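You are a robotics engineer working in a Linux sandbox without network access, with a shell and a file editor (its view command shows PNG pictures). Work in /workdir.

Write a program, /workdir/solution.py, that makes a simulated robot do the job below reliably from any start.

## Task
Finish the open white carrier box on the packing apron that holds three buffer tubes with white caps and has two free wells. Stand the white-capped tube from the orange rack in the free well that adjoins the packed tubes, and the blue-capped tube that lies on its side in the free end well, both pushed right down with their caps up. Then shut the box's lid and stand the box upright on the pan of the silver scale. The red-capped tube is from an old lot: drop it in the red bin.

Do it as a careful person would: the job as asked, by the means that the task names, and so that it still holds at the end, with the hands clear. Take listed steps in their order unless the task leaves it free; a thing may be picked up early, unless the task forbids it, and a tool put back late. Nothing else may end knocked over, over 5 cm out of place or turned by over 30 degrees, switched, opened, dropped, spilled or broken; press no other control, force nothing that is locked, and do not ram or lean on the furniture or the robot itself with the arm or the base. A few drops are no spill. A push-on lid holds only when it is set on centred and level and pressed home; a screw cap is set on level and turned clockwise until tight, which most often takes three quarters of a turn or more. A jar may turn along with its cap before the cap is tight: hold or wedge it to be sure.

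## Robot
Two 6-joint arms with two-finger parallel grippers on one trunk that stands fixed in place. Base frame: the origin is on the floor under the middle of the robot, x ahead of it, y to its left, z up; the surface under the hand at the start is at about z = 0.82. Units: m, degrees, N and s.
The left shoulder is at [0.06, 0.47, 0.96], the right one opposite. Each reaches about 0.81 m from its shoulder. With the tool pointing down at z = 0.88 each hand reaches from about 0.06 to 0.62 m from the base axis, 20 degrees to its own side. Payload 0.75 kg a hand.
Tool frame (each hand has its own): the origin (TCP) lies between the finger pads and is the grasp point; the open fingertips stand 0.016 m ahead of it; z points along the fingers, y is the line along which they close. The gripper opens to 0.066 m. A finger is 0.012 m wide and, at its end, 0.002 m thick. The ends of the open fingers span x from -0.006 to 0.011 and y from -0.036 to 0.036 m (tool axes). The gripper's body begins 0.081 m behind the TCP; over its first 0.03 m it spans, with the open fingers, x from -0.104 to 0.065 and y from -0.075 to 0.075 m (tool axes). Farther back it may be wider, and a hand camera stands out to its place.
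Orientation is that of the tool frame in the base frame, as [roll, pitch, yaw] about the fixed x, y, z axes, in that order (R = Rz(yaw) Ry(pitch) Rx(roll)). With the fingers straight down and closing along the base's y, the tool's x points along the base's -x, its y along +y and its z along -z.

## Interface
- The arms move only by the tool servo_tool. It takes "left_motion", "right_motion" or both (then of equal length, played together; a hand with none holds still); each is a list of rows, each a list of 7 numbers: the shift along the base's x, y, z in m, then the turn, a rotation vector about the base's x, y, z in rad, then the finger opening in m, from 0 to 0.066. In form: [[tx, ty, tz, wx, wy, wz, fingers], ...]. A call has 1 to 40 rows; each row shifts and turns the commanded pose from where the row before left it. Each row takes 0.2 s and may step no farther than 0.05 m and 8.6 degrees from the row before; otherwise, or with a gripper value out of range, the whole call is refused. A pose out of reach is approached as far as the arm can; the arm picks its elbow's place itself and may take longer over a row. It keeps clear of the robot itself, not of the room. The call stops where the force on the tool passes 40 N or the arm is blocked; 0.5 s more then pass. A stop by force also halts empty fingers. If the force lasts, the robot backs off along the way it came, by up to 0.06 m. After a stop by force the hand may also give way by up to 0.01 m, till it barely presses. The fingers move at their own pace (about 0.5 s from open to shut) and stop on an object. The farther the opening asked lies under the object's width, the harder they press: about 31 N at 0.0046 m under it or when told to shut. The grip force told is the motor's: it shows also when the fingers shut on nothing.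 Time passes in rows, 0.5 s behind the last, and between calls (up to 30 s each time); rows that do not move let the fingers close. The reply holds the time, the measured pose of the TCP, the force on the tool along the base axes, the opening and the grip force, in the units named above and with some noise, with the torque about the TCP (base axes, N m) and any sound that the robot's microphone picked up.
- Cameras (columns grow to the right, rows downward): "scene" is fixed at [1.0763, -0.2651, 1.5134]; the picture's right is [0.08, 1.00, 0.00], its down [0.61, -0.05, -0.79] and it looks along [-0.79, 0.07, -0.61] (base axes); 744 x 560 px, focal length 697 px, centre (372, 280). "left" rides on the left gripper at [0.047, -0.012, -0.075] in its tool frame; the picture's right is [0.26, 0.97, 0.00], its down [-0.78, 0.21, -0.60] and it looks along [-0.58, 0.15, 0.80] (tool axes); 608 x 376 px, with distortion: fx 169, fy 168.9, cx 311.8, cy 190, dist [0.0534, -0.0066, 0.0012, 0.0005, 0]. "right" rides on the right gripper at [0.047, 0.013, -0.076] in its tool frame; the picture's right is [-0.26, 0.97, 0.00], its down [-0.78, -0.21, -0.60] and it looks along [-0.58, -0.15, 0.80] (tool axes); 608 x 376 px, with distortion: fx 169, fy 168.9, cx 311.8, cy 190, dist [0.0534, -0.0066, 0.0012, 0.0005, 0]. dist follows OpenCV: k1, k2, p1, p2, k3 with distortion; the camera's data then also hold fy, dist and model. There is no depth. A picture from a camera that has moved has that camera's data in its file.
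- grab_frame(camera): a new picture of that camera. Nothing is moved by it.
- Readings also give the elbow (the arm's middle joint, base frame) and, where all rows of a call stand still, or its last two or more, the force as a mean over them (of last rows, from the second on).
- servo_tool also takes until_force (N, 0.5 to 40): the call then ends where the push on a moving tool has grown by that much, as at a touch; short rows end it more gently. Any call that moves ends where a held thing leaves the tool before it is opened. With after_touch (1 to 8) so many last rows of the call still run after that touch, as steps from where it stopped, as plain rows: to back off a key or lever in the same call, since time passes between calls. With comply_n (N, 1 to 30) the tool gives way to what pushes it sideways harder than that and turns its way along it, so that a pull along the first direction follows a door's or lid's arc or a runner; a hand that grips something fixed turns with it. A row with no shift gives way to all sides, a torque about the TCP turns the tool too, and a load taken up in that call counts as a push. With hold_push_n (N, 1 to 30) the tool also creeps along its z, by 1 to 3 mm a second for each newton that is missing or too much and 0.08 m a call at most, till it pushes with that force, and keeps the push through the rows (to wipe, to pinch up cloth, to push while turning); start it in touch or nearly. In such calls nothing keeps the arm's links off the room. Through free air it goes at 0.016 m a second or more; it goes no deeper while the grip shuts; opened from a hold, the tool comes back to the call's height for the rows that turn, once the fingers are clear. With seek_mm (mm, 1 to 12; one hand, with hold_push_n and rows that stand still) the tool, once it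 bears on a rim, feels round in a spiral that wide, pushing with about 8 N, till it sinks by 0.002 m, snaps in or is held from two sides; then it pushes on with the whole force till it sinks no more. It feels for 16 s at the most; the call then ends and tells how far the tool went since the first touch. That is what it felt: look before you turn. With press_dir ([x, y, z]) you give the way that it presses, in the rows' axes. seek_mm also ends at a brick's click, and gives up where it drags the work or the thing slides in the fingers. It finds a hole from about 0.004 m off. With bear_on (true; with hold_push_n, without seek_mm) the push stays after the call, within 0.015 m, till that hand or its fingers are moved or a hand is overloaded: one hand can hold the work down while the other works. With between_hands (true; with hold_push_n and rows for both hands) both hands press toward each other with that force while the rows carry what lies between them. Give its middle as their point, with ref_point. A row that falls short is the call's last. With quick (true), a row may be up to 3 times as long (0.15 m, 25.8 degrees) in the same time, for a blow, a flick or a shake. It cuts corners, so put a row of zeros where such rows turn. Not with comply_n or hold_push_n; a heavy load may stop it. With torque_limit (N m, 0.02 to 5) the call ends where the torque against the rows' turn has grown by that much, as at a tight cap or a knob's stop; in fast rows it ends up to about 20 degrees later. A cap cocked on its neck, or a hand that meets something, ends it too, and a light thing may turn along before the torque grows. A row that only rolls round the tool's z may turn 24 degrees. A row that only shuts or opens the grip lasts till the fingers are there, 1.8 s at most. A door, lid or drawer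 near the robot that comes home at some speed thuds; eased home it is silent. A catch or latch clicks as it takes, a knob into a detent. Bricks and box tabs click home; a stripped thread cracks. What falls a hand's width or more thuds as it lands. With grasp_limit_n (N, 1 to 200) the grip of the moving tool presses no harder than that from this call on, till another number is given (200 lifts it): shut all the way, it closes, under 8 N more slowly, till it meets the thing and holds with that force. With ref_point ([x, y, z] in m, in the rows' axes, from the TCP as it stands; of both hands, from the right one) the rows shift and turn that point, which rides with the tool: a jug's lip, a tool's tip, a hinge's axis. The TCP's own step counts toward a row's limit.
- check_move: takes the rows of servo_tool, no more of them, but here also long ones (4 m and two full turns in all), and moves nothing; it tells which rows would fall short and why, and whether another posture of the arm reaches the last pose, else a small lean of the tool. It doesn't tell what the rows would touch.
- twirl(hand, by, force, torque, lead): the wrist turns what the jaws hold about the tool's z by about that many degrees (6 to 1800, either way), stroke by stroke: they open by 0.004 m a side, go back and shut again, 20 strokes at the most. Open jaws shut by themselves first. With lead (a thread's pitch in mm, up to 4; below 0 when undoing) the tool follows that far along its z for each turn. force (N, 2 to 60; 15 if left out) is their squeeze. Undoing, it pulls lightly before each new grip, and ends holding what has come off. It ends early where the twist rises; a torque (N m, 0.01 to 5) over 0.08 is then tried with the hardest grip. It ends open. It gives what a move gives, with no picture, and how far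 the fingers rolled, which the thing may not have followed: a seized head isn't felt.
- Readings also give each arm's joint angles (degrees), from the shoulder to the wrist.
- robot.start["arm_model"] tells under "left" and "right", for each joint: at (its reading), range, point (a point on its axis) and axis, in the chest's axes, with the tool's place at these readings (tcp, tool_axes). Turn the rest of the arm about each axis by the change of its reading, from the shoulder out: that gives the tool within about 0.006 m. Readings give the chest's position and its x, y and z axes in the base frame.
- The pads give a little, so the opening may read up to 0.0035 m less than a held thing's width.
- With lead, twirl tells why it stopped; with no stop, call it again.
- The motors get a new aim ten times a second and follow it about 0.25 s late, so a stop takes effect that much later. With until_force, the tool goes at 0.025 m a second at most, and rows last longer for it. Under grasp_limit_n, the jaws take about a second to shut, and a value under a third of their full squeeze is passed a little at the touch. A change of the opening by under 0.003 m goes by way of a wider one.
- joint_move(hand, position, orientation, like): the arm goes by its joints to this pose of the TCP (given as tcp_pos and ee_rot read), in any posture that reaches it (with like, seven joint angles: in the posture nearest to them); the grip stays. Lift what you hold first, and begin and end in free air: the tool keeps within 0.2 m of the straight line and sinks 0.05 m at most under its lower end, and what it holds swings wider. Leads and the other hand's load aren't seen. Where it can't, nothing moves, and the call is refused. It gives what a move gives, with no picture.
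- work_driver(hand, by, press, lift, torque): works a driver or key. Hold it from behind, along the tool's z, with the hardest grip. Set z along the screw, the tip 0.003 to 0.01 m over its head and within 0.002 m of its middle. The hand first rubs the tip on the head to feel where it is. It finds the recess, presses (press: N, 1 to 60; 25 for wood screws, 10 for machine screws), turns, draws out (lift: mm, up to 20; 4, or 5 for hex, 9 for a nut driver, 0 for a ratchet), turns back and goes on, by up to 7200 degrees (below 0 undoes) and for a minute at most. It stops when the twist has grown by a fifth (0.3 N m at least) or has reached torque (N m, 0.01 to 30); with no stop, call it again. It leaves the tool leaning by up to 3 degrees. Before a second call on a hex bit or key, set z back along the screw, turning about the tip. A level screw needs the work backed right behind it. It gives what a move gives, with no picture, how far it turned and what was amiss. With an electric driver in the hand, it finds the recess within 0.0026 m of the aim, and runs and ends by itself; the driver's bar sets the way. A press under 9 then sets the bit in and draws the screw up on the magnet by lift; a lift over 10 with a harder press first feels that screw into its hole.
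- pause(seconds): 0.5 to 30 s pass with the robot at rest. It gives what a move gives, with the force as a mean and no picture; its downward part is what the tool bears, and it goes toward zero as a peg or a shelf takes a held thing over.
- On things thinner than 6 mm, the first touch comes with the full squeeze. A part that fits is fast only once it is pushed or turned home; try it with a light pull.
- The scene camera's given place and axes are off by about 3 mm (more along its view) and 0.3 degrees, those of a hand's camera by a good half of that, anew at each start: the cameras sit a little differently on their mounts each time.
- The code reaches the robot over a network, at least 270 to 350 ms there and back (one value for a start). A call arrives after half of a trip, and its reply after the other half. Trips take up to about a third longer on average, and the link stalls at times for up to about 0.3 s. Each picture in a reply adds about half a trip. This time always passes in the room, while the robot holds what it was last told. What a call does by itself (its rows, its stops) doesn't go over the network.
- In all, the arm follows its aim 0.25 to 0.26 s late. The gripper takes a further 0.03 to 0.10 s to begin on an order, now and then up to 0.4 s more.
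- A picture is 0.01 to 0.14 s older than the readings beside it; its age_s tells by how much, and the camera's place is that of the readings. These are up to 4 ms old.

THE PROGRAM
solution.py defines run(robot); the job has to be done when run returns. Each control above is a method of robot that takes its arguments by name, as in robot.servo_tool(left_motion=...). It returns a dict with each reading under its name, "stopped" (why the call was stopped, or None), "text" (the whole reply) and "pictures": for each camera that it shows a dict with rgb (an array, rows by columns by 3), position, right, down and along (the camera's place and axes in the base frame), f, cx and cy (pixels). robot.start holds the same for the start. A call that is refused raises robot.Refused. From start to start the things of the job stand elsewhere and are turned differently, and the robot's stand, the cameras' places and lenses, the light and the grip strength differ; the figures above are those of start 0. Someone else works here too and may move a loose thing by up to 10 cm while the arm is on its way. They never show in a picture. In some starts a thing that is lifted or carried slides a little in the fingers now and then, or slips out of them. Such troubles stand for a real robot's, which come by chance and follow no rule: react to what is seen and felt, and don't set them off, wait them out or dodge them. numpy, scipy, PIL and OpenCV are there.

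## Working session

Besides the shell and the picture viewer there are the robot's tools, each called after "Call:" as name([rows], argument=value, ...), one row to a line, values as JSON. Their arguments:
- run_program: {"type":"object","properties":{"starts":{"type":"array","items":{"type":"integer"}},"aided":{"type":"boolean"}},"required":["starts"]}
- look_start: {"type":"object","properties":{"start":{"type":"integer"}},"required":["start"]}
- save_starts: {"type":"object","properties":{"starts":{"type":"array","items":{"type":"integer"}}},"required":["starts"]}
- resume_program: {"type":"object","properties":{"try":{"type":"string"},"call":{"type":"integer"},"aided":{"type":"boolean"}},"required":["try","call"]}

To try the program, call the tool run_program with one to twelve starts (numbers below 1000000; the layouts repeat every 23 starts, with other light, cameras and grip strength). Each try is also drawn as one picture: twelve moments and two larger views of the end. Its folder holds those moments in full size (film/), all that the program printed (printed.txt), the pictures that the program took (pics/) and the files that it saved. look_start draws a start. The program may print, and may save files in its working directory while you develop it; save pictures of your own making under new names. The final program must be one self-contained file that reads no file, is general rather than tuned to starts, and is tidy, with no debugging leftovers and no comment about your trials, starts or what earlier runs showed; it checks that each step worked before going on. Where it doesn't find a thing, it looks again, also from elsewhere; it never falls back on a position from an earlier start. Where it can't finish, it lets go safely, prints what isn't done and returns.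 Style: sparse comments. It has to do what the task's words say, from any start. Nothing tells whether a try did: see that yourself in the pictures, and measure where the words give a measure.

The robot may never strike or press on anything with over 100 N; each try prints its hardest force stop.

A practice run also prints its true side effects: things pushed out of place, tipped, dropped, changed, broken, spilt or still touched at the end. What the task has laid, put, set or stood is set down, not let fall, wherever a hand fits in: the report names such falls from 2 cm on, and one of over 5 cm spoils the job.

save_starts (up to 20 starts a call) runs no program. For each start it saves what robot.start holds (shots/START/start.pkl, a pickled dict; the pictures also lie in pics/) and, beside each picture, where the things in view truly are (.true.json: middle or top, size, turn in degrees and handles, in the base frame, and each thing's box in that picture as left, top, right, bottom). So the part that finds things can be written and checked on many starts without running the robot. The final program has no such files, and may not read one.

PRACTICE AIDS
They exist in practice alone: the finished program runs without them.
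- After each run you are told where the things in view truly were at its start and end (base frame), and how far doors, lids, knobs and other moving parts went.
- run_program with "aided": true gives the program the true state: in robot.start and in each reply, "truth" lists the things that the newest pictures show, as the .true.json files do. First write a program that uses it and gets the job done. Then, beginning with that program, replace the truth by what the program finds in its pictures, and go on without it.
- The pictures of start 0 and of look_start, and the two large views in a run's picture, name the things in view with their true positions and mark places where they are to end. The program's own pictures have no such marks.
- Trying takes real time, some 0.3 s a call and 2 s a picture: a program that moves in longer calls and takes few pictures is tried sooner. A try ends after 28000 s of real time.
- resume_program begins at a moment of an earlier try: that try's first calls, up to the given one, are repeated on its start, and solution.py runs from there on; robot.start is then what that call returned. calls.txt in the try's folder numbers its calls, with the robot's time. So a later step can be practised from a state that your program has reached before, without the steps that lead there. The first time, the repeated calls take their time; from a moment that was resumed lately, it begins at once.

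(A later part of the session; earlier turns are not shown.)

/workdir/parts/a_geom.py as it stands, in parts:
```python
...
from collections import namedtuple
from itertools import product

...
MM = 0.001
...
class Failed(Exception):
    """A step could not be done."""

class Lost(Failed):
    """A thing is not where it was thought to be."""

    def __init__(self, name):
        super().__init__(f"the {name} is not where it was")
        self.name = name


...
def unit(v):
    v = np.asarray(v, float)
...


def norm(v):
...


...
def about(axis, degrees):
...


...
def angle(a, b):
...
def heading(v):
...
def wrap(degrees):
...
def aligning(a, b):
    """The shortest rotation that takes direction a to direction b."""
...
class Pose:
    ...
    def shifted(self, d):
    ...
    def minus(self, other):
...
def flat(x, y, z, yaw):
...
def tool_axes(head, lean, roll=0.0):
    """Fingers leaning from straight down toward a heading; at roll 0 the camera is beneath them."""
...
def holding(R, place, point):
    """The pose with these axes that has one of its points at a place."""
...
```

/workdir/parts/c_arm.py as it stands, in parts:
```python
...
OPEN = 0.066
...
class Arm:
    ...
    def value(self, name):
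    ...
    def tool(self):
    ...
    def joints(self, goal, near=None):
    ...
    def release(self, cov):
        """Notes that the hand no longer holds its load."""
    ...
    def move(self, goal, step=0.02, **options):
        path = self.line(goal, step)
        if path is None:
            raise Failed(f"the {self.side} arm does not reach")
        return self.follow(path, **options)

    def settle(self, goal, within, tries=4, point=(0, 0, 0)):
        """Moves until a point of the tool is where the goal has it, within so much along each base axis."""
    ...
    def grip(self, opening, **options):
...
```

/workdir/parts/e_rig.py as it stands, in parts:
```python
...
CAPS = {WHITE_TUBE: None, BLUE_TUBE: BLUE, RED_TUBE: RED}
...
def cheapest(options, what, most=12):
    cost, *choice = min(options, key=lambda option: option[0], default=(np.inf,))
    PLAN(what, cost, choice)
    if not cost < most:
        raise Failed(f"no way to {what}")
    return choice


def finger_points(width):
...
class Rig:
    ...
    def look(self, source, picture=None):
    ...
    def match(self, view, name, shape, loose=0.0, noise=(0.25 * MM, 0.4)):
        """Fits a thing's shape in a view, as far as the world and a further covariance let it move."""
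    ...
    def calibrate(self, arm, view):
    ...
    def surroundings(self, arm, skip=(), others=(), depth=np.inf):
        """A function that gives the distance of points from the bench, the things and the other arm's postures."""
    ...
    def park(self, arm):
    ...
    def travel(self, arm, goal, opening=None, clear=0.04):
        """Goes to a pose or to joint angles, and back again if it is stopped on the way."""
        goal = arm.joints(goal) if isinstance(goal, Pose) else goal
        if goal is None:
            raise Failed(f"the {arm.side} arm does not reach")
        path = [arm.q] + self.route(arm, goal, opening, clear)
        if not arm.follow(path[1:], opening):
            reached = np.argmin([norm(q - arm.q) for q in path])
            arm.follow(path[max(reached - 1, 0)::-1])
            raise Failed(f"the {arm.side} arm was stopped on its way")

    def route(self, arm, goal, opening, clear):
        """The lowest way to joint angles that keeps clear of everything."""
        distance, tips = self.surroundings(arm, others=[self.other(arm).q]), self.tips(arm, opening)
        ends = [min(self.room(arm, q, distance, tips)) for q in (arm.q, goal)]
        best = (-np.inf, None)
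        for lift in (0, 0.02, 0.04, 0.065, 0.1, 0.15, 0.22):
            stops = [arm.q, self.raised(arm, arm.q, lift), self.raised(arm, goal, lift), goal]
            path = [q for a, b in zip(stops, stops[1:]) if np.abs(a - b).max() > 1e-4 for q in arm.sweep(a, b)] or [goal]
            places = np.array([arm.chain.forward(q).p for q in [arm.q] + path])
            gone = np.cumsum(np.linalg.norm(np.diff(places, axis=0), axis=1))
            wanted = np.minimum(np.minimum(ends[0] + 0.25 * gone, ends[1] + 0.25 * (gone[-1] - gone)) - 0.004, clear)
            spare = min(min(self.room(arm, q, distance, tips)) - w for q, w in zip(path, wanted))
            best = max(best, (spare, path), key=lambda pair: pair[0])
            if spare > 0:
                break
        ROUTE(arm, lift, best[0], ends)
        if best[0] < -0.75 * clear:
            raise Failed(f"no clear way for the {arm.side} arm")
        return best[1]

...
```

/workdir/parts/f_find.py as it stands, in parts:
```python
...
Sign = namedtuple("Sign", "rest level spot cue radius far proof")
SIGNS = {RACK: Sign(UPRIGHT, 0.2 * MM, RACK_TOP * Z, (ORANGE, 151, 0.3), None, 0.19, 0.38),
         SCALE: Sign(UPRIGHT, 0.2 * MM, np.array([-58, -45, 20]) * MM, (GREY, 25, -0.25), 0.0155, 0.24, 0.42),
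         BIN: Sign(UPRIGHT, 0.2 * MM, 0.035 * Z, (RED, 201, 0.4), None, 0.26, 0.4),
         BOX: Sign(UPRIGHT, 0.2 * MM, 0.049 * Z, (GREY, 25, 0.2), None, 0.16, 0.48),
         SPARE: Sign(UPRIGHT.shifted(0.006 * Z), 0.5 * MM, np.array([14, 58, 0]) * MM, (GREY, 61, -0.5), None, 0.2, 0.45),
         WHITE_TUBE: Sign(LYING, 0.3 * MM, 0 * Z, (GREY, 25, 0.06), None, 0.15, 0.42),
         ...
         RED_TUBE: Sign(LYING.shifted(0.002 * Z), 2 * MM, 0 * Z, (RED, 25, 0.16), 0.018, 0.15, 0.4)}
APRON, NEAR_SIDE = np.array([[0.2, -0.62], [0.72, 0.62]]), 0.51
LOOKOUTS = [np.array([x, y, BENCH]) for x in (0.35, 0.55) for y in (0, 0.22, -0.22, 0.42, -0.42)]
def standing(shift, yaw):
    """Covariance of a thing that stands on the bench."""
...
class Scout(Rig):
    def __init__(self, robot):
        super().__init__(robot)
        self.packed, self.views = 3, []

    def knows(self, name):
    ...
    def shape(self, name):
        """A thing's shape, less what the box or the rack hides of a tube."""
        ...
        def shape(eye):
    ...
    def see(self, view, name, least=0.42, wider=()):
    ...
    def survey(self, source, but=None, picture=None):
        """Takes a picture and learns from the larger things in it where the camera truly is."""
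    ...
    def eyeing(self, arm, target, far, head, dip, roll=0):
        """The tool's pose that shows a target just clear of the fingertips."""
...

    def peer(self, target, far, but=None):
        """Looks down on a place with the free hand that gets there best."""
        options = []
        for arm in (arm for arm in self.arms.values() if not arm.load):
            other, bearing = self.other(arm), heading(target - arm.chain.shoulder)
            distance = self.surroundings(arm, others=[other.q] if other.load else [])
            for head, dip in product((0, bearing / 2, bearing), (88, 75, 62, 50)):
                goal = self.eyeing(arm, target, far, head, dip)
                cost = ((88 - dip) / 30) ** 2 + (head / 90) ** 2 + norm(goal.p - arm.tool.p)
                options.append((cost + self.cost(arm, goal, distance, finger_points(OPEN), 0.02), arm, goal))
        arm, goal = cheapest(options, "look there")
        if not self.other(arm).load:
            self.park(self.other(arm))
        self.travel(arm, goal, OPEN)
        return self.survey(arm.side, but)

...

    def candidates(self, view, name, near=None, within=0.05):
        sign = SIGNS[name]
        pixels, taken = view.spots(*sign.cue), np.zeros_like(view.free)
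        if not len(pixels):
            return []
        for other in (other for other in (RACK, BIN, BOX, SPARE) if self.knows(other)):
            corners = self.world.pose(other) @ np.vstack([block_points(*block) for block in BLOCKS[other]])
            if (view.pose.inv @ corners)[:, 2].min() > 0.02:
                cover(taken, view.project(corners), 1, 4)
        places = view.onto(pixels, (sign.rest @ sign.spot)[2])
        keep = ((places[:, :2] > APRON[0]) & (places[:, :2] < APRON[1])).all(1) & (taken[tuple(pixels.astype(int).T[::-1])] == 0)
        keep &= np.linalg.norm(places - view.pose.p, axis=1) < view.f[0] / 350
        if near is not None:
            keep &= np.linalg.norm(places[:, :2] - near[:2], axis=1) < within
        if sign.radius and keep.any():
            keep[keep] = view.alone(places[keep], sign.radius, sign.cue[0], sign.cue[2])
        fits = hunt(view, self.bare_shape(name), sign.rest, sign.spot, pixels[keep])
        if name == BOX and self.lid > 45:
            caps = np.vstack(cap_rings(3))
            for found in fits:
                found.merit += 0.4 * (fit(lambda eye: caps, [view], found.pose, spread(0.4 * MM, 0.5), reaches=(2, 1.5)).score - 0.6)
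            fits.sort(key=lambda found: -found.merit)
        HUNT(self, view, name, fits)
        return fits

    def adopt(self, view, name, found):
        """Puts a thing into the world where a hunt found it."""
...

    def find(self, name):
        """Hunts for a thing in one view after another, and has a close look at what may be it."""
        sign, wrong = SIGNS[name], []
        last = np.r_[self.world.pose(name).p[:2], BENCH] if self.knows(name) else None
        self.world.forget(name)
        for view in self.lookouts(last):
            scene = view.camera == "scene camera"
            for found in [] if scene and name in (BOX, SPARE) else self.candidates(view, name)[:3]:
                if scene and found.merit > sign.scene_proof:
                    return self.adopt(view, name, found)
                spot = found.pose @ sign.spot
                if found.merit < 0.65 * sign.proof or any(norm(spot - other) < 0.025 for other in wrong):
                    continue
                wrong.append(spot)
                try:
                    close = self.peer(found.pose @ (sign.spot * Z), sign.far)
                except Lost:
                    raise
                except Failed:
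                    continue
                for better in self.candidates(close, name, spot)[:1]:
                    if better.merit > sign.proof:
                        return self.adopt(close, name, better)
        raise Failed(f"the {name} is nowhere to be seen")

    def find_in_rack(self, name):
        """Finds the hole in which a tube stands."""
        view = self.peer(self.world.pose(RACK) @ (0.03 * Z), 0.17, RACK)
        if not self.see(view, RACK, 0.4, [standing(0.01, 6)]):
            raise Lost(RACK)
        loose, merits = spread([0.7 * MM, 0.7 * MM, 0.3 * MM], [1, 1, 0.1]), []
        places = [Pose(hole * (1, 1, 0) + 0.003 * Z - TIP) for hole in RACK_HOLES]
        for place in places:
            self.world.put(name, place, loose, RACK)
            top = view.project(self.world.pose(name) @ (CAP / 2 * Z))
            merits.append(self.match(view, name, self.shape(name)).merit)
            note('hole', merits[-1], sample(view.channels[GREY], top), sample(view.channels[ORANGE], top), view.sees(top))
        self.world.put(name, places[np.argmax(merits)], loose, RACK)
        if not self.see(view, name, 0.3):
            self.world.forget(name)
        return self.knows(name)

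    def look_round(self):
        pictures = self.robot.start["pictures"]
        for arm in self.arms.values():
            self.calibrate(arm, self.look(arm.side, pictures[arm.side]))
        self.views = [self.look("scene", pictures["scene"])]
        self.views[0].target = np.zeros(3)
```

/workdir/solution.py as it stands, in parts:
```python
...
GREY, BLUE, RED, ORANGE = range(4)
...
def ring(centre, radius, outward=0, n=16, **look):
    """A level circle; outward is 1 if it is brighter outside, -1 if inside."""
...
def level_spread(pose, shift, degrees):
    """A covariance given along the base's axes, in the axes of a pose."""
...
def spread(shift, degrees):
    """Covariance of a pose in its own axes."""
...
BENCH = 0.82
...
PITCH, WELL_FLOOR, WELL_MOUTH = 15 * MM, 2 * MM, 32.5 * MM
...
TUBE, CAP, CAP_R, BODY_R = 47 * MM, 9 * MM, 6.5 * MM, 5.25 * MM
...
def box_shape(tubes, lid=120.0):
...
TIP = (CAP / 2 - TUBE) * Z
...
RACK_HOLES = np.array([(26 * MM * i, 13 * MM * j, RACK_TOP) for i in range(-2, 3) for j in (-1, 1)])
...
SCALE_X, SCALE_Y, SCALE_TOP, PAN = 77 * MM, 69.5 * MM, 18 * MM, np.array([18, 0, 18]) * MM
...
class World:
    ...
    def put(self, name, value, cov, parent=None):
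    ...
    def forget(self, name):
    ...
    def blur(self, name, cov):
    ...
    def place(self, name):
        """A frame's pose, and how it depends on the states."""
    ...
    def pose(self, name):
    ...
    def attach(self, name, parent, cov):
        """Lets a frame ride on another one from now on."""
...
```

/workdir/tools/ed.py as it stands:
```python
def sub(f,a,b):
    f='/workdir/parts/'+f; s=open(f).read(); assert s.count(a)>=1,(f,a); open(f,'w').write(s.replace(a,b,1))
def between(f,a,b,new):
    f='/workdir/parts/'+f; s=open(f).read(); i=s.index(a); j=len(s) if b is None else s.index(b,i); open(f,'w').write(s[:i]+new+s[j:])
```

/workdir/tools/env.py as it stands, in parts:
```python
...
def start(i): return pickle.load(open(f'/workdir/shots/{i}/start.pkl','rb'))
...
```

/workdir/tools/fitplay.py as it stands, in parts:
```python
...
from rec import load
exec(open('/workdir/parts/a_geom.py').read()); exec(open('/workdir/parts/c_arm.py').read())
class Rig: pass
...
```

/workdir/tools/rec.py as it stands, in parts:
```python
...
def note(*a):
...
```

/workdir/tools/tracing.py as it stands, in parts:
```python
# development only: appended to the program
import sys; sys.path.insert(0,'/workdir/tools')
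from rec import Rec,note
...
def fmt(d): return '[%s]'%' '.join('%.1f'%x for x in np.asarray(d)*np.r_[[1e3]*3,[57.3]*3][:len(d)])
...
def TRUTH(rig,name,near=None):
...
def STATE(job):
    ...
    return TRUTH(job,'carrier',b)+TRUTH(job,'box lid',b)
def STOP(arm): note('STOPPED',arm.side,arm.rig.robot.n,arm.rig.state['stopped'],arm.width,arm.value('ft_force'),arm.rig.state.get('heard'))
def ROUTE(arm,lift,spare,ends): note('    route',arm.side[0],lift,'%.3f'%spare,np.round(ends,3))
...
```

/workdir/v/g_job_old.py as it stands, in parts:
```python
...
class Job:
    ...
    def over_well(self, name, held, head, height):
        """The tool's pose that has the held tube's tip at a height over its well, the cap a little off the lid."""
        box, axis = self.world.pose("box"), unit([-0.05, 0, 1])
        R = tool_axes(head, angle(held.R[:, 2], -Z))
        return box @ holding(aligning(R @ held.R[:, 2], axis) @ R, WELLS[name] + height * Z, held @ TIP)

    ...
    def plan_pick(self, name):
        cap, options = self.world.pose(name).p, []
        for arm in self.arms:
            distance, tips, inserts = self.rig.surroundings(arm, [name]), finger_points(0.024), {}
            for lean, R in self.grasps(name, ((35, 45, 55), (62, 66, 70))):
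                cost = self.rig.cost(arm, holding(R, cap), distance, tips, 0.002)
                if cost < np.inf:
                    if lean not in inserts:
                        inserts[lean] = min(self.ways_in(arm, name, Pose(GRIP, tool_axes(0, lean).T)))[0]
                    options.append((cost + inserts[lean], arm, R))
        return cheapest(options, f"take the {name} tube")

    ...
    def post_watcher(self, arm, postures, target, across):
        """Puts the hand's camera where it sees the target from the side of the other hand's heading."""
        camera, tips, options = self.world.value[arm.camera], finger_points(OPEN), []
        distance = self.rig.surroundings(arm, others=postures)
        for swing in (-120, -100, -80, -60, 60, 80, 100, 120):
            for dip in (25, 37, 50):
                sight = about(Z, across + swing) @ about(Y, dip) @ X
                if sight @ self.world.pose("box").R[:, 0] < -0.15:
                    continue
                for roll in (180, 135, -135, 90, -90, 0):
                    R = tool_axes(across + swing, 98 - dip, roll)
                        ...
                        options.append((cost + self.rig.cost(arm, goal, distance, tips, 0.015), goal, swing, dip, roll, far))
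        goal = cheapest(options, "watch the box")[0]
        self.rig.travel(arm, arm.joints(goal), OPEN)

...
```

View /workdir/v/a.png

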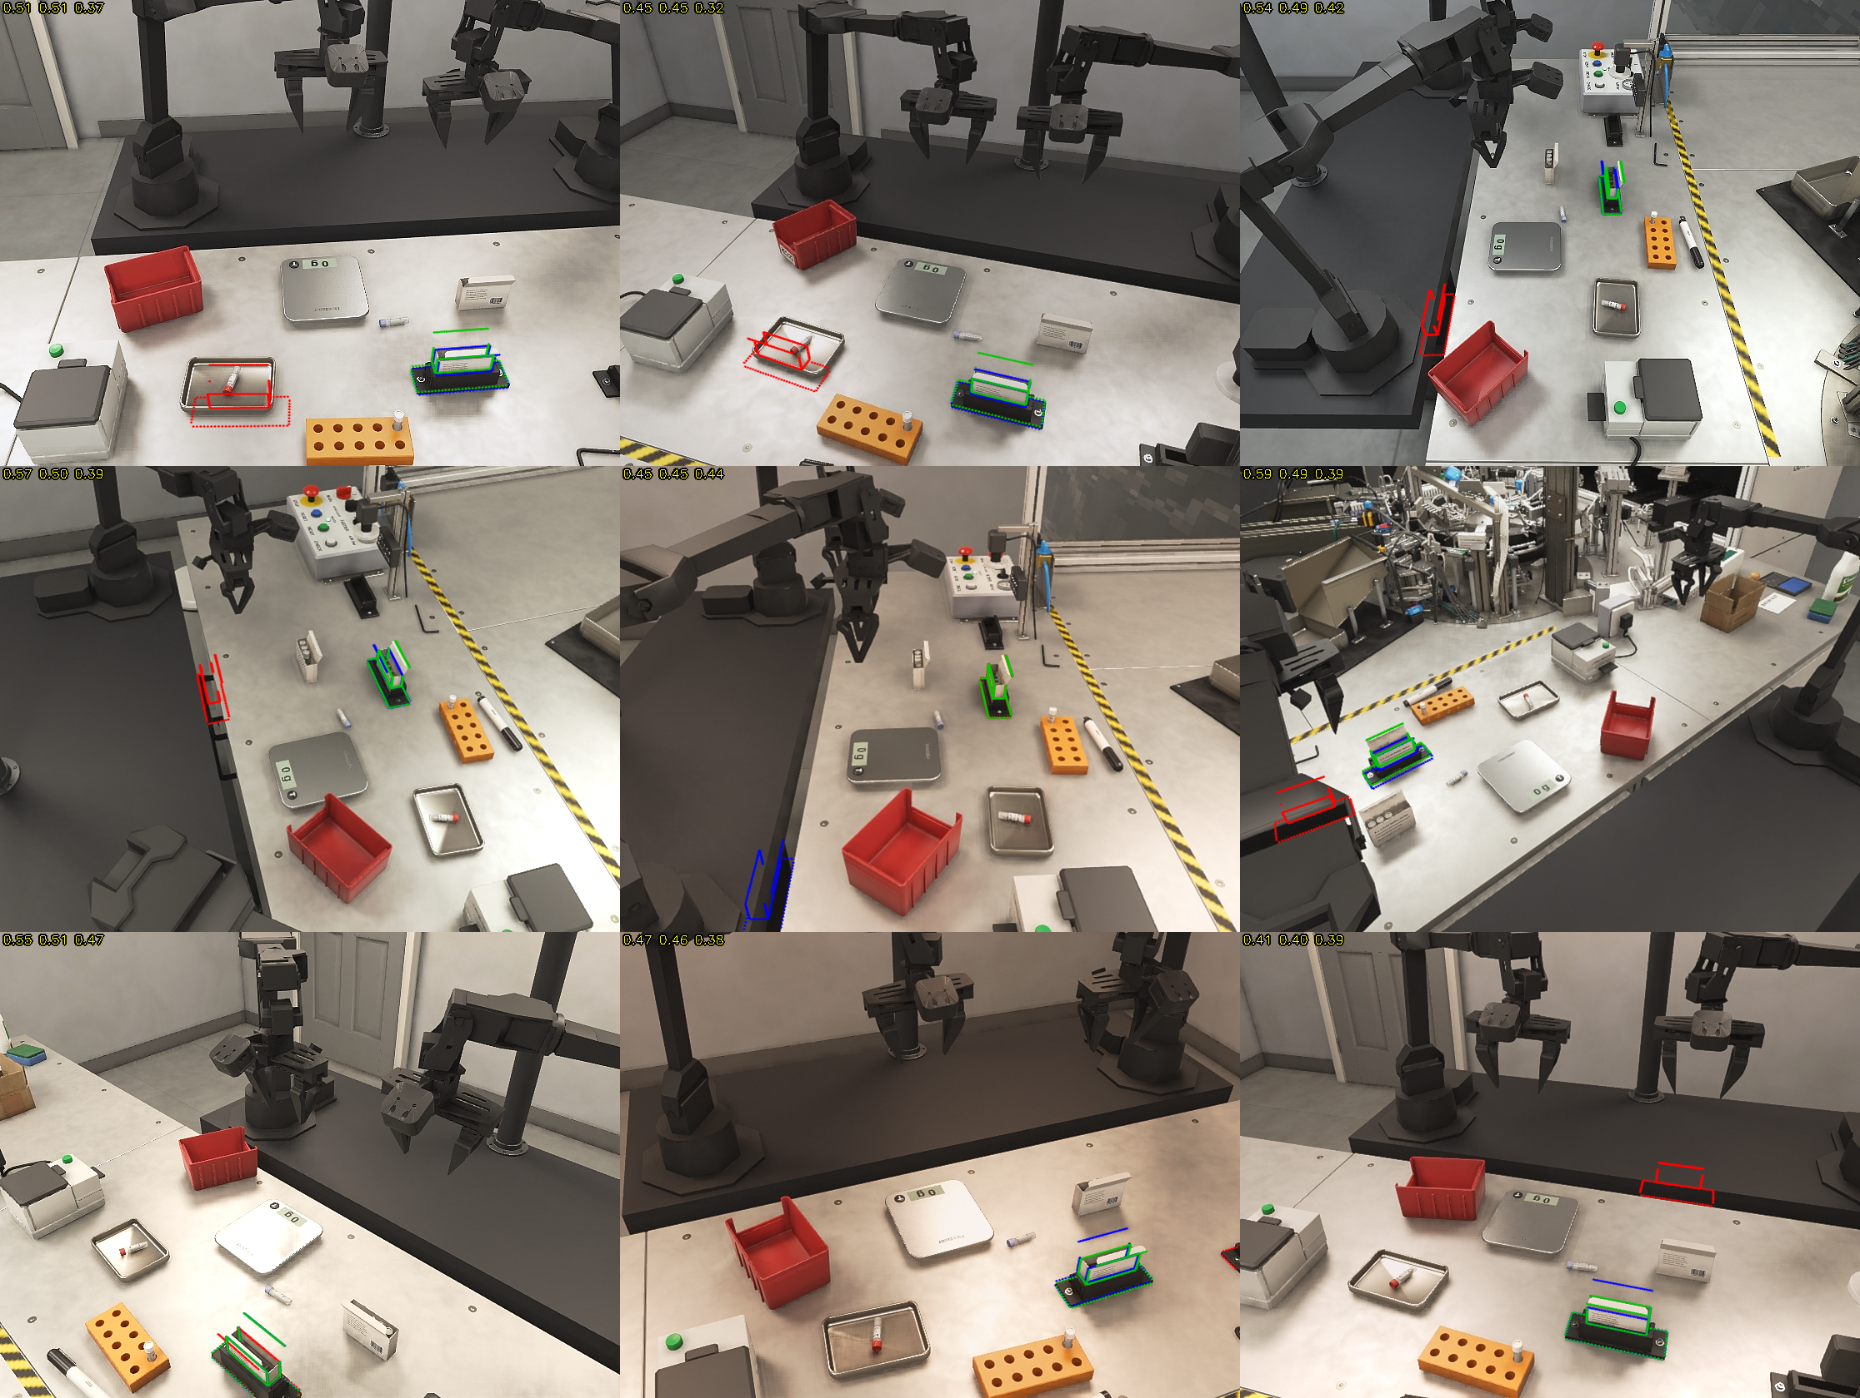

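```bash
cd /workdir && python - <<'E'
import sys; sys.path.insert(0,'/workdir/tools')
from ed import *
sub('f_find.py','np.array([[0.2, -0.62], [0.72, 0.62]])','np.array([[0.235, -0.62], [0.72, 0.62]])')
sub('f_find.py','(GREY, 61, -0.5), None, 0.2, 0.45)','(GREY, 61, -0.5), None, 0.2, 0.3)')
sub('f_find.py','(ORANGE, 151, 0.3), None, 0.19, 0.38)','(ORANGE, 151, 0.3), None, 0.19, 0.33)')
sub('f_find.py','(RED, 201, 0.4), None, 0.26, 0.4)','(RED, 201, 0.4), None, 0.26, 0.34)')
sub('f_find.py','0.0155, 0.24, 0.42)','0.0155, 0.24, 0.4)')
sub('f_find.py','''        self.packed, self.views = 3, []
''','''        self.packed = 3
''')
between('f_find.py','    def peer(','    def candidates','''    def peer(self, target, far, but=None, depth=np.inf, opening=OPEN):
        """Looks down on a place with the free hand that gets there best."""
        options = []
        for arm in (arm for arm in self.arms.values() if not arm.load):
            other, bearing = self.other(arm), heading(target - arm.chain.shoulder)
            distance = self.surroundings(arm, others=[other.q] if other.load else [], depth=depth)
            for head, dip in product((0, bearing / 2, bearing), (88, 75, 62, 50)):
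                goal = self.eyeing(arm, target, far, head, dip)
                cost = ((88 - dip) / 30) ** 2 + (head / 90) ** 2 + norm(goal.p - arm.tool.p)
                options.append((cost + self.cost(arm, goal, distance, finger_points(opening), 0.02), arm, goal))
        arm, goal = cheapest(options, "look there")
        if not self.other(arm).load:
            self.park(self.other(arm))
        self.travel(arm, goal, opening)
        return self.survey(arm.side, but)

    def lookouts(self, name, last, scene):
        """Views that may show a thing: the scene camera's, then the hands', beginning where the thing was last."""
        if name != BOX:
            for arm in self.arms.values():
                if not (scene or arm.load):
                    self.park(arm)
            yield scene or self.survey("scene")
        targets = LOOKOUTS if last is None else sorted([last, *LOOKOUTS], key=lambda target: norm(target - last))
        for target in targets[:4 if name == SPARE else None]:
            with suppress(Unreachable):
                yield self.peer(target, 0.28, depth=np.inf if target is last else NEAR_SIDE, opening=0.01)

''')
between('f_find.py','    def find(self','    def find_in_rack','''    def find(self, name, scene=None):
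        """Hunts for a thing in one view after another, and has a close look at what may be it."""
        sign, wrong = SIGNS[name], []
        last = np.r_[self.world.pose(name).p[:2], BENCH] if self.knows(name) else None
        self.world.forget(name)
        for view in self.lookouts(name, last, scene):
            for found in self.candidates(view, name)[:2]:
                if name in (RACK, SCALE, BIN, SPARE) and found.merit > sign.proof + 0.06:
                    return self.adopt(view, name, found)
                spot = found.pose @ sign.spot
                if found.merit < 0.7 * sign.proof or any(norm(spot - other) < 0.025 for other in wrong):
                    continue
                wrong.append(spot)
                trusted = name in (RACK, RED_TUBE) or (last is not None and norm(spot - last) < 0.14)
                with suppress(Unreachable):
                    close = self.peer(found.pose @ (sign.spot * Z), sign.far, depth=np.inf if trusted else NEAR_SIDE)
                    for better in self.candidates(close, name, spot)[:1]:
                        if better.merit > sign.proof:
                            return self.adopt(close, name, better)
        raise Failed(f"the {name} is nowhere to be seen")

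''')
between('f_find.py','    def find_in_rack',None,'''    def find_in_rack(self, name):
        """Looks for the hole in which a tube stands."""
        view = self.peer(self.world.pose(RACK) @ (0.03 * Z), 0.17, RACK)
        if not self.see(view, RACK, 0.36, [standing(0.01, 6)]):
            raise Lost(RACK)

        def merit(hole):
            self.world.put(name, Pose(hole * (1, 1, 0) + 0.003 * Z - TIP), spread([0.7 * MM, 0.7 * MM, 0.3 * MM], [1, 1, 0.1]), RACK)
            return self.match(view, name, self.shape(name)).merit

        merit(max(RACK_HOLES, key=merit))
        if not self.see(view, name, 0.3):
            self.world.forget(name)

    def look_round(self):
        pictures = self.robot.start["pictures"]
        for arm in self.arms.values():
            self.calibrate(arm, self.look(arm.side, pictures[arm.side]))
        scene = self.look("scene", pictures["scene"])
        for name in (RACK, BIN, SPARE, SCALE, BOX):
            with suppress(Failed):
                self.find(name, scene)
''')
sub('a_geom.py','''class Lost(Failed):''','''class Unreachable(Failed):
    """No arm has a good way to a place."""


class Lost(Failed):''')
sub('a_geom.py','from itertools','from contextlib import suppress\nfrom itertools')
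sub('e_rig.py','raise Failed(f"no way to','raise Unreachable(f"no way to')
sub('e_rig.py','raise Failed(f"the {arm.side} arm does not reach','raise Unreachable(f"the {arm.side} arm does not reach')
sub('e_rig.py','raise Failed(f"no clear way','raise Unreachable(f"no clear way')
sub('c_arm.py','raise Failed(f"the {self.side} arm does not reach','raise Unreachable(f"the {self.side} arm does not reach')
E
cat > parts/g_job.py <<'E'


# ---------------------------------------------------------------- the job

GRIP, FINGERTIP = np.array([3.3, 0, 11]) * MM, np.array([3.3, 0, 16]) * MM
WELLS = {WHITE_TUBE: -PITCH * Y, BLUE_TUBE: -2 * PITCH * Y}
SLIP = spread([0.002, 0.3 * MM, 0.002], [1.5, 6, 0.01])
NUDGED = [standing(0.003, 3)]
# Folding the lid with the fingers astride the box: the front fingertip's x and z in the box's frame (mm),
# the hand's tilt over the box (degrees), the opening (mm), and the steps taken to get there.
FOLD = [(-20, 40, 0, 60, 1), (-12, 46, 0, 25, 4), (-12, 46, 32, 25, 3), (-19, 49, 32, 25, 1), (-25, 49, 32, 25, 1),
        (-25, 34, 32, 25, 2)]


class Job(Scout):
    def need(self, *names):
        for name in names:
            if not self.knows(name) and name == WHITE_TUBE:
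                self.need(RACK)
                self.find_in_rack(name)
            if not self.knows(name):
                self.find(name)

    def holder(self, name):
        return next((arm for arm in self.arms.values() if arm.load == name), None)

    def check_on(self, arm, name, least=0.4, wider=NUDGED):
        """Looks at a thing with a hand's camera; it must be where it was."""
        if not self.see(self.survey(arm.side, name), name, least, wider):
            raise Lost(name)

    # ------------------------------------------------------------ picking a tube up

    def grasps(self, name):
        """Ways to take a tube: the lean from its axis, the tool's axes, and the point gripped in the tube's frame."""
        axis = self.world.pose(name).R[:, 2]
        if axis[2] > 0.7:
            return [(lean, aligning(Z, axis) @ tool_axes(head, lean), 0 * Z) for lean in (35, 45, 55) for head in range(-180, 180, 10)]
        if name in WELLS:
            return [(lean, tool_axes(heading(-axis), 90 - lean, 180), 0 * Z) for lean in (62, 66, 70, 76)]
        return [(None, tool_axes(heading(axis), lean, roll), TIP / 3) for lean in range(-30, 31, 15) for roll in (0, 180)]

    def plan_pick(self, name):
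        tube, options = self.world.pose(name), []
        for arm in self.arms.values():
            distance, tips, onward = self.surroundings(arm, [name]), finger_points(0.024), {}
            for lean, R, point in self.grasps(name):
                cost = self.cost(arm, holding(R, tube @ point, GRIP), distance, tips, 0.002)
                if cost < np.inf:
                    if lean not in onward:
                        ways = self.ways_in(arm, name, Pose(GRIP, tool_axes(0, lean).T)) if lean else self.ways_to_bin(arm)
                        onward[lean] = min(way[0] for way in ways)
                    options.append((cost + onward[lean] + (0 if lean else (angle(R[:, 2], -Z) / 40) ** 2), arm, R, point))
        return cheapest(options, f"take the {name}", 20)

    def pick(self, name):
        arm, R, point = self.plan_pick(name)
        self.park(self.other(arm))
        planned = self.world.pose(name)
        lying, back = planned.R[2, 2] < 0.7, unit(Z - R[:, 2])

        def at(way):
            tube = self.world.pose(name)
            turned = about(Z, lying * (heading(tube.R[:, 2]) - heading(planned.R[:, 2])))
            return holding(turned @ R, tube @ point + way * back, GRIP)

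        self.travel(arm, at(0.06), 0.045)
        self.check_on(arm, name, 0.33, [level_spread(planned, [0.003, 0.003, 0.2 * MM], [0.2, 0.2, 5 * lying])])
        for way in (0.025, 0.009):
            arm.move(at(way), 0.01, opening=0.028)
            self.check_on(arm, name, 0.33, ())
        arm.settle(at(-0.7 * MM * lying), 1.1 * MM, point=GRIP)
        if not 0.006 < arm.grip(0, grasp_limit_n=200) < 0.016:
            arm.grip(0.028)
            arm.move(at(0.05), 0.01)
            raise Lost(name)
        held = self.world.between(name, arm.side)[0]
        note('gripped', arm.width, fmt(held.p))
        pinched = Pose(held.p * (1, 0, 1), aligning(held.R[:, 2], held.R[:, 2] * (1, 0, 1)) @ held.R)
        pinched.R = np.c_[np.cross(Y, pinched.R[:, 2]), Y, pinched.R[:, 2]]
        self.world.put(name, pinched, spread([0.001, 0.3 * MM, 0.001], [1, 2.5, 0.01]), arm.side)
        arm.move(arm.tool.shifted((0.025 if lying else 0.035) * Z), 0.007)
        self.see(self.survey(arm.side), name, 0.3, [SLIP])
        note('held', fmt(self.world.value[name].p), angle(self.world.value[name].R[:, 2], -Z))
        return arm

    # ------------------------------------------------------------ standing it in its well

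    def over_well(self, name, held, head, height, aside=0 * Z):
        """The tool's pose that has the held tube's tip at a height over its well, the cap a little off the lid."""
        R = tool_axes(head, angle(held.R[:, 2], -Z))
        R = aligning(R @ held.R[:, 2], (-0.05, 0, 1)) @ R
        return self.world.pose(BOX) @ holding(R, WELLS[name] + aside + height * Z, held @ TIP)

    def ways_in(self, arm, name, held):
        distance, tips = self.surroundings(arm, [name]), finger_points(0.016)
        return [(self.cost(arm, self.over_well(name, held, head, 0.031), distance, tips, 0.0) + (head / 70) ** 2, head)
                for head in range(-60, 61, 10)]

    def post_watcher(self, arm, postures, target, across):
        """Puts the hand's camera where it sees the target from the side of the other hand's heading."""
        distance = self.surroundings(arm, others=postures, depth=max(NEAR_SIDE, target[0] + 0.08))
        tips, options = finger_points(OPEN), []
        for swing, dip in product((-120, -100, -80, -60, 60, 80, 100, 120), (25, 37, 50)):
            if abs(wrap(across + swing - self.world.pose(BOX).yaw)) < 102:
                for roll, far in product((180, 135, -135, 90, -90, 0), (0.125, 0.16, 0.2, 0.26)):
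                    goal = self.eyeing(arm, target, far, across + swing, dip, roll)
                    cost = ((abs(swing) - 90) / 50) ** 2 + ((dip - 45) / 25) ** 2 + 10 * (far - 0.125)
                    options.append((cost + self.cost(arm, goal, distance, tips, 0.015), goal, swing, dip, roll, far))
        self.travel(arm, cheapest(options, "watch the box")[0], OPEN)
        self.survey(arm.side)

    def track(self, name, sources, slip=0.01):
        """Looks at the box and the held tube; gives the tip's place over its well."""
        self.world.blur(BOX, standing(0.3 * MM, 0.3))
        self.world.blur(name, slip * SLIP)
        views = [self.look(source) for source in sources]
        if not any([self.see(view, BOX, wider=NUDGED) for view in views]):
            raise Lost(BOX)
        for view in views:
            self.see(view, name, 0.4, [SLIP])
        tube = self.world.between(name, BOX)[0]
        note('tip', fmt(tube @ TIP - WELLS[name]), np.degrees(tube.R[:2, 2]).round(1), 'held', fmt(self.world.value[name].p), TRUTH(self, '', self.world.pose(name) @ (-0.019 * Z)), STATE(self))
        return tube @ TIP - WELLS[name]

    def insert(self, arm, name):
        head, = cheapest(self.ways_in(arm, name, self.world.value[name]), f"put the {name} in", 20)
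        watcher = self.other(arm)

        def at(height, aside=0 * Z):
            return self.over_well(name, self.world.value[name], head, height, aside)

        self.park(watcher)
        self.travel(arm, at(0.066), clear=0.025)
        self.track(name, [arm.side], 0.3)
        box, sources = self.world.pose(BOX), [arm.side, "scene"]
        with suppress(Unreachable):
            postures = [q for q in (arm.q, arm.joints(at(0.024))) if q is not None]
            self.post_watcher(watcher, postures, box @ (WELLS[name] + 0.052 * Z), box.yaw + head)
            sources = [arm.side, watcher.side]
        for attempt in range(10):
            aside = about(Z, 137 * attempt) @ X * 0.8 * MM * (attempt > 2)
            arm.move(at(0.06), 0.008)
            self.track(name, sources, 0.3)
            arm.move(at(0.046), 0.006)
            self.track(name, sources)
            arm.move(at(0.04, aside), 0.005)
            for _ in range(3):
                arm.settle(at(WELL_MOUTH + 0.003, aside), np.array([0.4, 0.4, 1.2]) * MM, 5, self.world.value[name] @ TIP)
                if np.abs(self.track(name, sources) - aside)[:2].max() < 0.55 * MM:
                    break
            arm.move(at(WELL_MOUTH - 0.004, aside), 0.003)
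            if self.track(name, sources)[2] < WELL_MOUTH - 0.0015:
                break
        else:
            raise Failed(f"the {name} does not go into its well")
        note('IN after', attempt + 1)
        arm.move(at(0.019), 0.003)
        arm.grip(0.0165)
        self.world.put(name, Pose(WELLS[name] + WELL_FLOOR * Z - TIP), spread([0.4 * MM, 0.4 * MM, 0.001], 1), BOX)
        arm.move(arm.tool.shifted(0.03 * Z - 0.025 * about(Z, box.yaw + head) @ X), 0.008)
        self.park(watcher)

    def seated(self, name):
        """How far a tube's cap stands above its place in the well; None if it is not there."""
        view = self.peer(self.world.pose(BOX) @ (0.05 * Z - 0.01 * Y), 0.15, BOX)
        if not self.see(view, BOX, wider=NUDGED):
            raise Lost(BOX)
        top = ring(CAP / 2 * Z, 6.2 * MM, -1, 24, channel=CAPS[name] or GREY)
        found = self.match(view, name, lambda eye: top, spread([0, 0, 0.004], 0))
        note('SEATED', found.merit, fmt(found.pose.minus(self.world.pose(name))), TRUTH(self, '', self.world.pose(name) @ (-0.019 * Z)), STATE(self))
        return found.pose.minus(self.world.pose(name))[2] if found.merit > 0.3 else None

    def pack(self, name):
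        self.need(BOX, name)
        if self.world.parent[name] != BOX:
            self.insert(self.holder(name) or self.pick(name), name)
        self.seated(name)
        self.packed += 1

    # ------------------------------------------------------------ shutting the lid

    def astride(self, R, x, z, tilt, opening):
        tilted = about(Y, -tilt)
        return self.world.pose(BOX) @ holding(tilted @ R, (np.array([x, 0, z]) + tilted @ X * opening / 2) * MM, FINGERTIP)

    def shut(self):
        self.need(BOX)
        options = []
        for arm in self.arms.values():
            distance = self.surroundings(arm, [BOX])
            for head, lean in product((90, -90), (0, 12, -12)):
                R = tool_axes(head, lean)
                costs = [self.cost(arm, self.astride(R, *key[:4]), distance, finger_points(key[3] * MM), 0.003) for key in FOLD[::5]]
                options.append((sum(costs) + (lean / 40) ** 2, arm, R))
        arm, R = cheapest(options, "shut the lid", 20)
        self.park(self.other(arm))
        if self.lid > 45:
            self.travel(arm, self.astride(R, -23, 100, 0, 66), OPEN)
            self.check_on(arm, BOX)
            arm.move(self.astride(R, -23, 75, 0, 66))
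            self.check_on(arm, BOX)
            arm.move(self.astride(R, *FOLD[0][:4]), 0.008, opening=FOLD[0][3] * MM)
            self.see(self.look(arm.side), BOX, wider=NUDGED)
            for before, after in zip(FOLD, FOLD[1:]):
                for key in np.linspace(before[:4], after[:4], after[4] + 1)[1:]:
                    arm.move(self.astride(R, *key), 0.002, opening=key[3] * MM)
                self.robot.grab_frame(camera=arm.side); note('fold', after, fmt(arm.tool @ FINGERTIP - self.astride(R, *key) @ FINGERTIP), STATE(self), self.state.get('heard'))
            arm.move(self.astride(R, -25, 58, 32, 25), 0.005)
            self.lid = 0.0
            arm.move(self.astride(R, -25, 72, 0, 50), 0.01, opening=0.05)
        else:
            self.travel(arm, self.astride(R, -25, 72, 0, 50), 0.05)
        self.check_on(arm, BOX, 0.35)
        arm.move(self.astride(R, -4.5, 62, 0, 0), 0.005, opening=0.0)
        arm.settle(self.astride(R, -4.5, 58, 0, 0), 0.001, point=FINGERTIP)
        arm.move(self.astride(R, -4.5, 44, 0, 0), 0.002, free=False)
        self.look(arm.side); note('pressed', fmt(self.world.between(arm.side, BOX)[0] @ FINGERTIP), STATE(self), self.state.get('heard'), arm.value('ft_force'))
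        arm.move(self.astride(R, -4.5, 80, 0, 0), 0.008)
        box = self.world.pose(BOX)
        for head in (0, 40, -40):
            with suppress(Unreachable):
                self.travel(arm, self.eyeing(arm, box @ (0.035 * Z), 0.15, box.yaw + head, 30, 0), OPEN)
                view = self.survey(arm.side, BOX)
                note('LID', head, [round(self.match(view, BOX, box_shape(4, lid)).merit, 2) for lid in (0, 4, 8, 12, 20, 30)], STATE(self))

    # ------------------------------------------------------------ standing the box on the scale

    def on_pan(self, held, yaw, height):
        return self.world.pose(SCALE) @ flat(*(PAN + height * Z), yaw) @ held.inv

    def ways_to_pan(self, arm, held):
        distance, tips = self.surroundings(arm, [BOX]), finger_points(0.04)
        return [(self.cost(arm, self.on_pan(held, yaw, 0), distance, tips, 0.003) + (wrap(2 * yaw) / 80) ** 2, yaw)
                for yaw in (0, 10, -10, 20, -20, 180, 170, -170)]

    def lift_box(self):
        options = []
        for arm in self.arms.values():
            distance = self.surroundings(arm, [BOX])
            for head, lean, roll in product((90, -90), (0, 15, 25, 35, 45), (0, 180)):
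                grasp = holding(tool_axes(head, lean, roll), 0.032 * Z, GRIP)
                cost = self.cost(arm, self.world.pose(BOX) @ grasp, distance, finger_points(0.04), 0.003)
                if cost < np.inf:
                    options.append((cost + min(self.ways_to_pan(arm, grasp.inv))[0] + (lean / 60) ** 2, arm, grasp))
        arm, grasp = cheapest(options, "carry the box", 20)
        self.park(self.other(arm))
        self.travel(arm, self.world.pose(BOX) @ grasp.shifted(0.065 * Z), 0.05)
        self.check_on(arm, BOX, 0.35)
        arm.move(self.world.pose(BOX) @ grasp.shifted(0.03 * Z), 0.01, opening=0.04)
        self.check_on(arm, BOX, 0.35)
        arm.move(self.world.pose(BOX) @ grasp, 0.006)
        arm.settle(self.world.pose(BOX) @ grasp, 0.001, point=GRIP)
        arm.grip(0, grasp_limit_n=20)
        if not 0.016 < arm.grip(0) < 0.026:
            arm.grip(0.05)
            arm.move(arm.tool.shifted(0.06 * Z), 0.01)
            raise Lost(BOX)
        self.world.attach(BOX, arm.side, spread(0.5 * MM, 1))
        arm.move(arm.tool.shifted(0.012 * Z), 0.004)
        return arm

    def weigh(self):
        self.need(SCALE, BOX)
        arm = self.holder(BOX) or self.lift_box()
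        yaw, = cheapest(self.ways_to_pan(arm, self.world.value[BOX]), "reach the scale", 20)
        self.travel(arm, self.on_pan(self.world.value[BOX], yaw, 0.012), clear=0.012)
        view = self.survey(arm.side, BOX)
        self.see(view, BOX, 0.4, [spread(0.002, 4)])
        note('over', STATE(self), self.world.pose(BOX).p)
        for height in (0.004, -0.003):
            arm.move(self.on_pan(self.world.value[BOX], yaw, height), 0.002, free=height > 0)
        arm.grip(0.04)
        self.world.put(BOX, flat(*PAN, yaw), standing(0.002, 2), SCALE)
        arm.move(arm.tool.shifted(0.065 * Z), 0.008)
        self.check_on(arm, BOX, 0.35)
        note('WEIGHED', STATE(self), self.world.pose(BOX).p)

    # ------------------------------------------------------------ dropping the old tube

    def ways_to_bin(self, arm):
        distance, bin_ = self.surroundings(arm, [BIN, RED_TUBE]), self.world.pose(BIN)
        goals = [(lean, bin_ @ holding(tool_axes(head, lean, roll), 0.035 * Z, GRIP))
                 for head, lean, roll in product((90, -90), (0, 15), (0, 180))]
        return [(self.cost(arm, goal, distance, finger_points(0.03), 0.003) + lean / 50 + abs(heading(goal.R[:, 0]) % 360 - 180) / 360, goal)
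                for lean, goal in goals]

    def discard(self, name):
        self.need(BIN, name)
        arm = self.holder(name) or self.pick(name)
        goal, = cheapest(self.ways_to_bin(arm), "reach the bin", 20)
        self.travel(arm, goal.shifted(0.065 * Z), clear=0.025)
        self.check_on(arm, BIN, 0.3)
        arm.move(cheapest(self.ways_to_bin(arm), "reach the bin", 20)[0], 0.01)
        arm.grip(0.03)
        arm.release(spread(0.02, 20))
        arm.move(arm.tool.shifted(0.09 * Z), 0.015)
        self.look(arm.side)

    # ------------------------------------------------------------ keeping at it

    def achieve(self, step, *args):
        """Does a step, looking anew for what is lost on the way."""
        lost = None
        for tries_left in range(5, -1, -1):
            try:
                if lost:
                    self.find(lost)
                return step(*args)
            except Failed as trouble:
                note('TROUBLE', repr(trouble))
                lost = trouble.name if isinstance(trouble, Lost) else None
                if not tries_left or not lost:
                    raise


def run(robot):
    job = Job(RECORD(robot))
    job.look_round()
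    steps = [(job.pack, WHITE_TUBE), (job.pack, BLUE_TUBE), (job.shut,), (job.weigh,), (job.discard, RED_TUBE)]
    for step in steps:
        note('STEP', step[0].__name__, job.robot.n, job.state['time_s'])
        job.achieve(*step)
    for arm in job.arms.values():
        job.park(arm)
E
cat >> tools/tracing.py <<'E'
RECORD=Rec
E
echo "" > exp0.py; ./build.sh exp0.py; python -m pyflakes solution.py 2>&1 | head
```

```text
python3.13: No module named pyflakes
```

Call:
run_program(starts=[2,4], aided=true)

```text
start 2: the program crashed; ended at 306 s after 58 calls; force stops 0; side effects: none; picture: runs/018_start2/film.png
truly, at the start (base frame, m): packed small tube middle [0.636, -0.162, 0.846], turned -90.0 degrees; fourth well of the carrier box in dial pocket 3 top [0.4, 0.015, 0.822], turned -90.0 degrees; loose small tube middle [0.433, -0.123, 0.826], turned 0.0 degrees; last well of the carrier box in dial pocket 3 top [0.4, 0.0, 0.822], turned -90.0 degrees; box lid middle [0.417, 0.03, 0.883], turned to 120.0 degrees (shut 0.0, open 115.0); carrier box middle [0.4, 0.03, 0.845], turned -90.0 degrees; check scale pan top [0.368, -0.23, 0.838], turned -90.0 degrees; red-capped old-lot tube middle [0.53, -0.381, 0.83], turned -101.0 degrees; reject bin middle [0.293, -0.427, 0.855], turned 27.0 degrees; packed small tube middle [0.4, 0.045, 0.845], turned -53.0 degrees; packed small tube middle [0.4, 0.06, 0.845], turned -90.0 degrees; packed small tube middle [0.4, 0.03, 0.845], turned -16.0 degrees; check scale tare button middle [0.292, -0.275, 0.839], slid to -0.0 (shut 0.0, open 0.002); check scale middle [0.35, -0.23, 0.829], turned -90.0 degrees; box lid middle [0.567, -0.05, 0.889], turned to 120.0 degrees (shut 0.0, open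 115.0); carrier box middle [0.55, -0.05, 0.851], turned -90.0 degrees
truly, at the end (base frame, m): packed small tube middle [0.636, -0.162, 0.846], turned -90.0 degrees; fourth well of the carrier box in dial pocket 3 top [0.4, 0.015, 0.822], turned -90.0 degrees; loose small tube middle [0.433, -0.123, 0.826], turned 0.0 degrees; last well of the carrier box in dial pocket 3 top [0.4, 0.0, 0.822], turned -90.0 degrees; box lid middle [0.417, 0.03, 0.883], turned to 120.0 degrees (shut 0.0, open 115.0); carrier box middle [0.4, 0.03, 0.845], turned -90.0 degrees; check scale pan top [0.368, -0.23, 0.838], turned -90.0 degrees; red-capped old-lot tube middle [0.53, -0.381, 0.83], turned -101.0 degrees; reject bin middle [0.329, -0.458, 0.855], turned 28.0 degrees; steel tray middle [0.535, -0.385, 0.828], turned -95.0 degrees; print button middle [0.513, -0.615, 0.9], slid to -0.0 (shut 0.0, open 0.004); printer lid middle [0.591, -0.585, 0.902], turned to -0.0 degrees (shut 0.0, open 105.0); label printer middle [0.551, -0.585, 0.857], turned -90.0 degrees; check scale middle [0.35, -0.23, 0.829], turned -90.0 degrees; emergency stop button middle [0.55, 0.541, 0.916], slid to 0.0 (shut 0.0, open 0.007); reset button middle [0.546, 0.477, 0.895], slid to -0.0 (shut 0.0, open 0.004)
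truly, parts that move: box lid turns from 0 (shut) to 115 (open) degrees: 120 at the start, 120 to 120 on the way, 120 at the end; check scale tare button slides from 0 (shut) to 2 (open) mm: -0 at the start, -0 to -0 on the way, -0 at the end; box lid turns from 0 (shut) to 115 (open) degrees: 120 at the start, 120 to 120 on the way, 120 at the end; printer lid turns from 0 (shut) to 105 (open) degrees: -0 at the start, -0 to -0 on the way, -0 at the end; box lid turns from 0 (shut) to 115 (open) degrees: 120 at the start, 120 to 120 on the way, 120 at the end; reset button slides from 0 (shut) to 4 (open) mm: -0 at the start, -0 to -0 on the way, -0 at the end; index button slides from 0 (shut) to 4 (open) mm: -0 at the start, -0 to -0 on the way, -0 at the end; emergency stop button slides from 0 (shut) to 7 (open) mm: 0 at the start, 0 to 0 on the way, 0 at the end
Traceback (most recent call last):
  File "solution.py", line 1612, in run
    job.achieve(*step)
    ~~~~~~~~~~~^^^^^^^
  File "solution.py", line 1598, in achieve
    return step(*args)
  File "solution.py", line 1464, in pack
    self.need(BOX, name)
    ~~~~~~~~~^^^^^^^^^^^
  File "solution.py", line 1311, in need
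    self.find(name)
    ~~~~~~~~~^^^^^^
  File "solution.py", line 1266, in find
    raise Failed(f"the {name} is nowhere to be seen")
<run_path>.Failed: the white-capped tube is nowhere to be seen

start 4: the program crashed; ended at 509 s after 148 calls; force stops 0; side effects: none; picture: runs/018_start4/film.png
truly, at the start (base frame, m): packed small tube middle [0.636, -0.062, 0.846], turned -90.0 degrees; fourth well of the carrier box in dial pocket 3 top [0.4, 0.115, 0.822], turned -90.0 degrees; loose small tube middle [0.433, -0.023, 0.826], turned 0.0 degrees; last well of the carrier box in dial pocket 3 top [0.4, 0.1, 0.822], turned -90.0 degrees; box lid middle [0.417, 0.13, 0.883], turned to 120.0 degrees (shut 0.0, open 115.0); carrier box middle [0.4, 0.13, 0.845], turned -90.0 degrees; check scale pan top [0.368, -0.13, 0.838], turned -90.0 degrees; red-capped old-lot tube middle [0.53, -0.281, 0.83], turned -101.0 degrees; reject bin middle [0.368, -0.348, 0.855], turned -4.0 degrees; check scale tare button middle [0.292, -0.175, 0.839], slid to -0.0 (shut 0.0, open 0.002); packed small tube middle [0.4, 0.16, 0.845], turned -90.0 degrees; packed small tube middle [0.4, 0.145, 0.845], turned -53.0 degrees; packed small tube middle [0.4, 0.13, 0.845], turned -16.0 degrees; check scale middle [0.35, -0.13, 0.829], turned -90.0 degrees; box lid middle [0.567, 0.05, 0.889], turned to 120.0 degrees (shut 0.0, open 115.0); carrier box middle [0.55, 0.05, 0.851], turned -90.0 degrees
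truly, at the end (base frame, m): packed small tube middle [0.636, -0.062, 0.846], turned -90.0 degrees; fourth well of the carrier box in dial pocket 3 top [0.4, 0.113, 0.822], turned -90.0 degrees; loose small tube middle [0.401, 0.113, 0.845], turned 36.0 degrees; last well of the carrier box in dial pocket 3 top [0.4, 0.098, 0.822], turned -90.0 degrees; box lid middle [0.417, 0.128, 0.883], turned to 120.0 degrees (shut 0.0, open 115.0); carrier box middle [0.4, 0.128, 0.845], turned -90.0 degrees; check scale pan top [0.368, -0.13, 0.838], turned -90.0 degrees; red-capped old-lot tube middle [0.53, -0.281, 0.83], turned -101.0 degrees; reject bin middle [0.368, -0.348, 0.855], turned -4.0 degrees; print button middle [0.513, -0.515, 0.9], slid to -0.0 (shut 0.0, open 0.004); printer lid middle [0.591, -0.485, 0.902], turned to -0.0 degrees (shut 0.0, open 105.0); label printer middle [0.551, -0.485, 0.857], turned -90.0 degrees; steel tray middle [0.535, -0.285, 0.828], turned -95.0 degrees; label printer cord middle [0.545, -0.623, 0.831]; index button middle [0.546, 0.513, 0.895], slid to -0.0 (shut 0.0, open 0.004); check button middle [0.546, 0.448, 0.895], slid to -0.0 (shut 0.0, open 0.004)
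truly, parts that move: box lid turns from 0 (shut) to 115 (open) degrees: 120 at the start, 120 to 120 on the way, 120 at the end; check scale tare button slides from 0 (shut) to 2 (open) mm: -0 at the start, -0 to -0 on the way, -0 at the end; box lid turns from 0 (shut) to 115 (open) degrees: 120 at the start, 120 to 120 on the way, 120 at the end; box lid turns from 0 (shut) to 115 (open) degrees: 120 at the start, 120 to 120 on the way, 120 at the end; index button slides from 0 (shut) to 4 (open) mm: -0 at the start, -0 to -0 on the way, -0 at the end; check button slides from 0 (shut) to 4 (open) mm: -0 at the start, -0 to -0 on the way, -0 at the end; reset button slides from 0 (shut) to 4 (open) mm: -0 at the start, -0 to -0 on the way, -0 at the end; emergency stop button slides from 0 (shut) to 7 (open) mm: 0 at the start, 0 to 0 on the way, 0 at the end
Traceback (most recent call last):
  File "solution.py", line 1612, in run
    job.achieve(*step)
    ~~~~~~~~~~~^^^^^^^
  File "solution.py", line 1598, in achieve
    return step(*args)
  File "solution.py", line 1464, in pack
    self.need(BOX, name)
    ~~~~~~~~~^^^^^^^^^^^
  File "solution.py", line 1311, in need
    self.find(name)
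    ~~~~~~~~~^^^^^^
  File "solution.py", line 1266, in find
    raise Failed(f"the {name} is nowhere to be seen")
<run_path>.Failed: the blue-capped tube is nowhere to be seen
```

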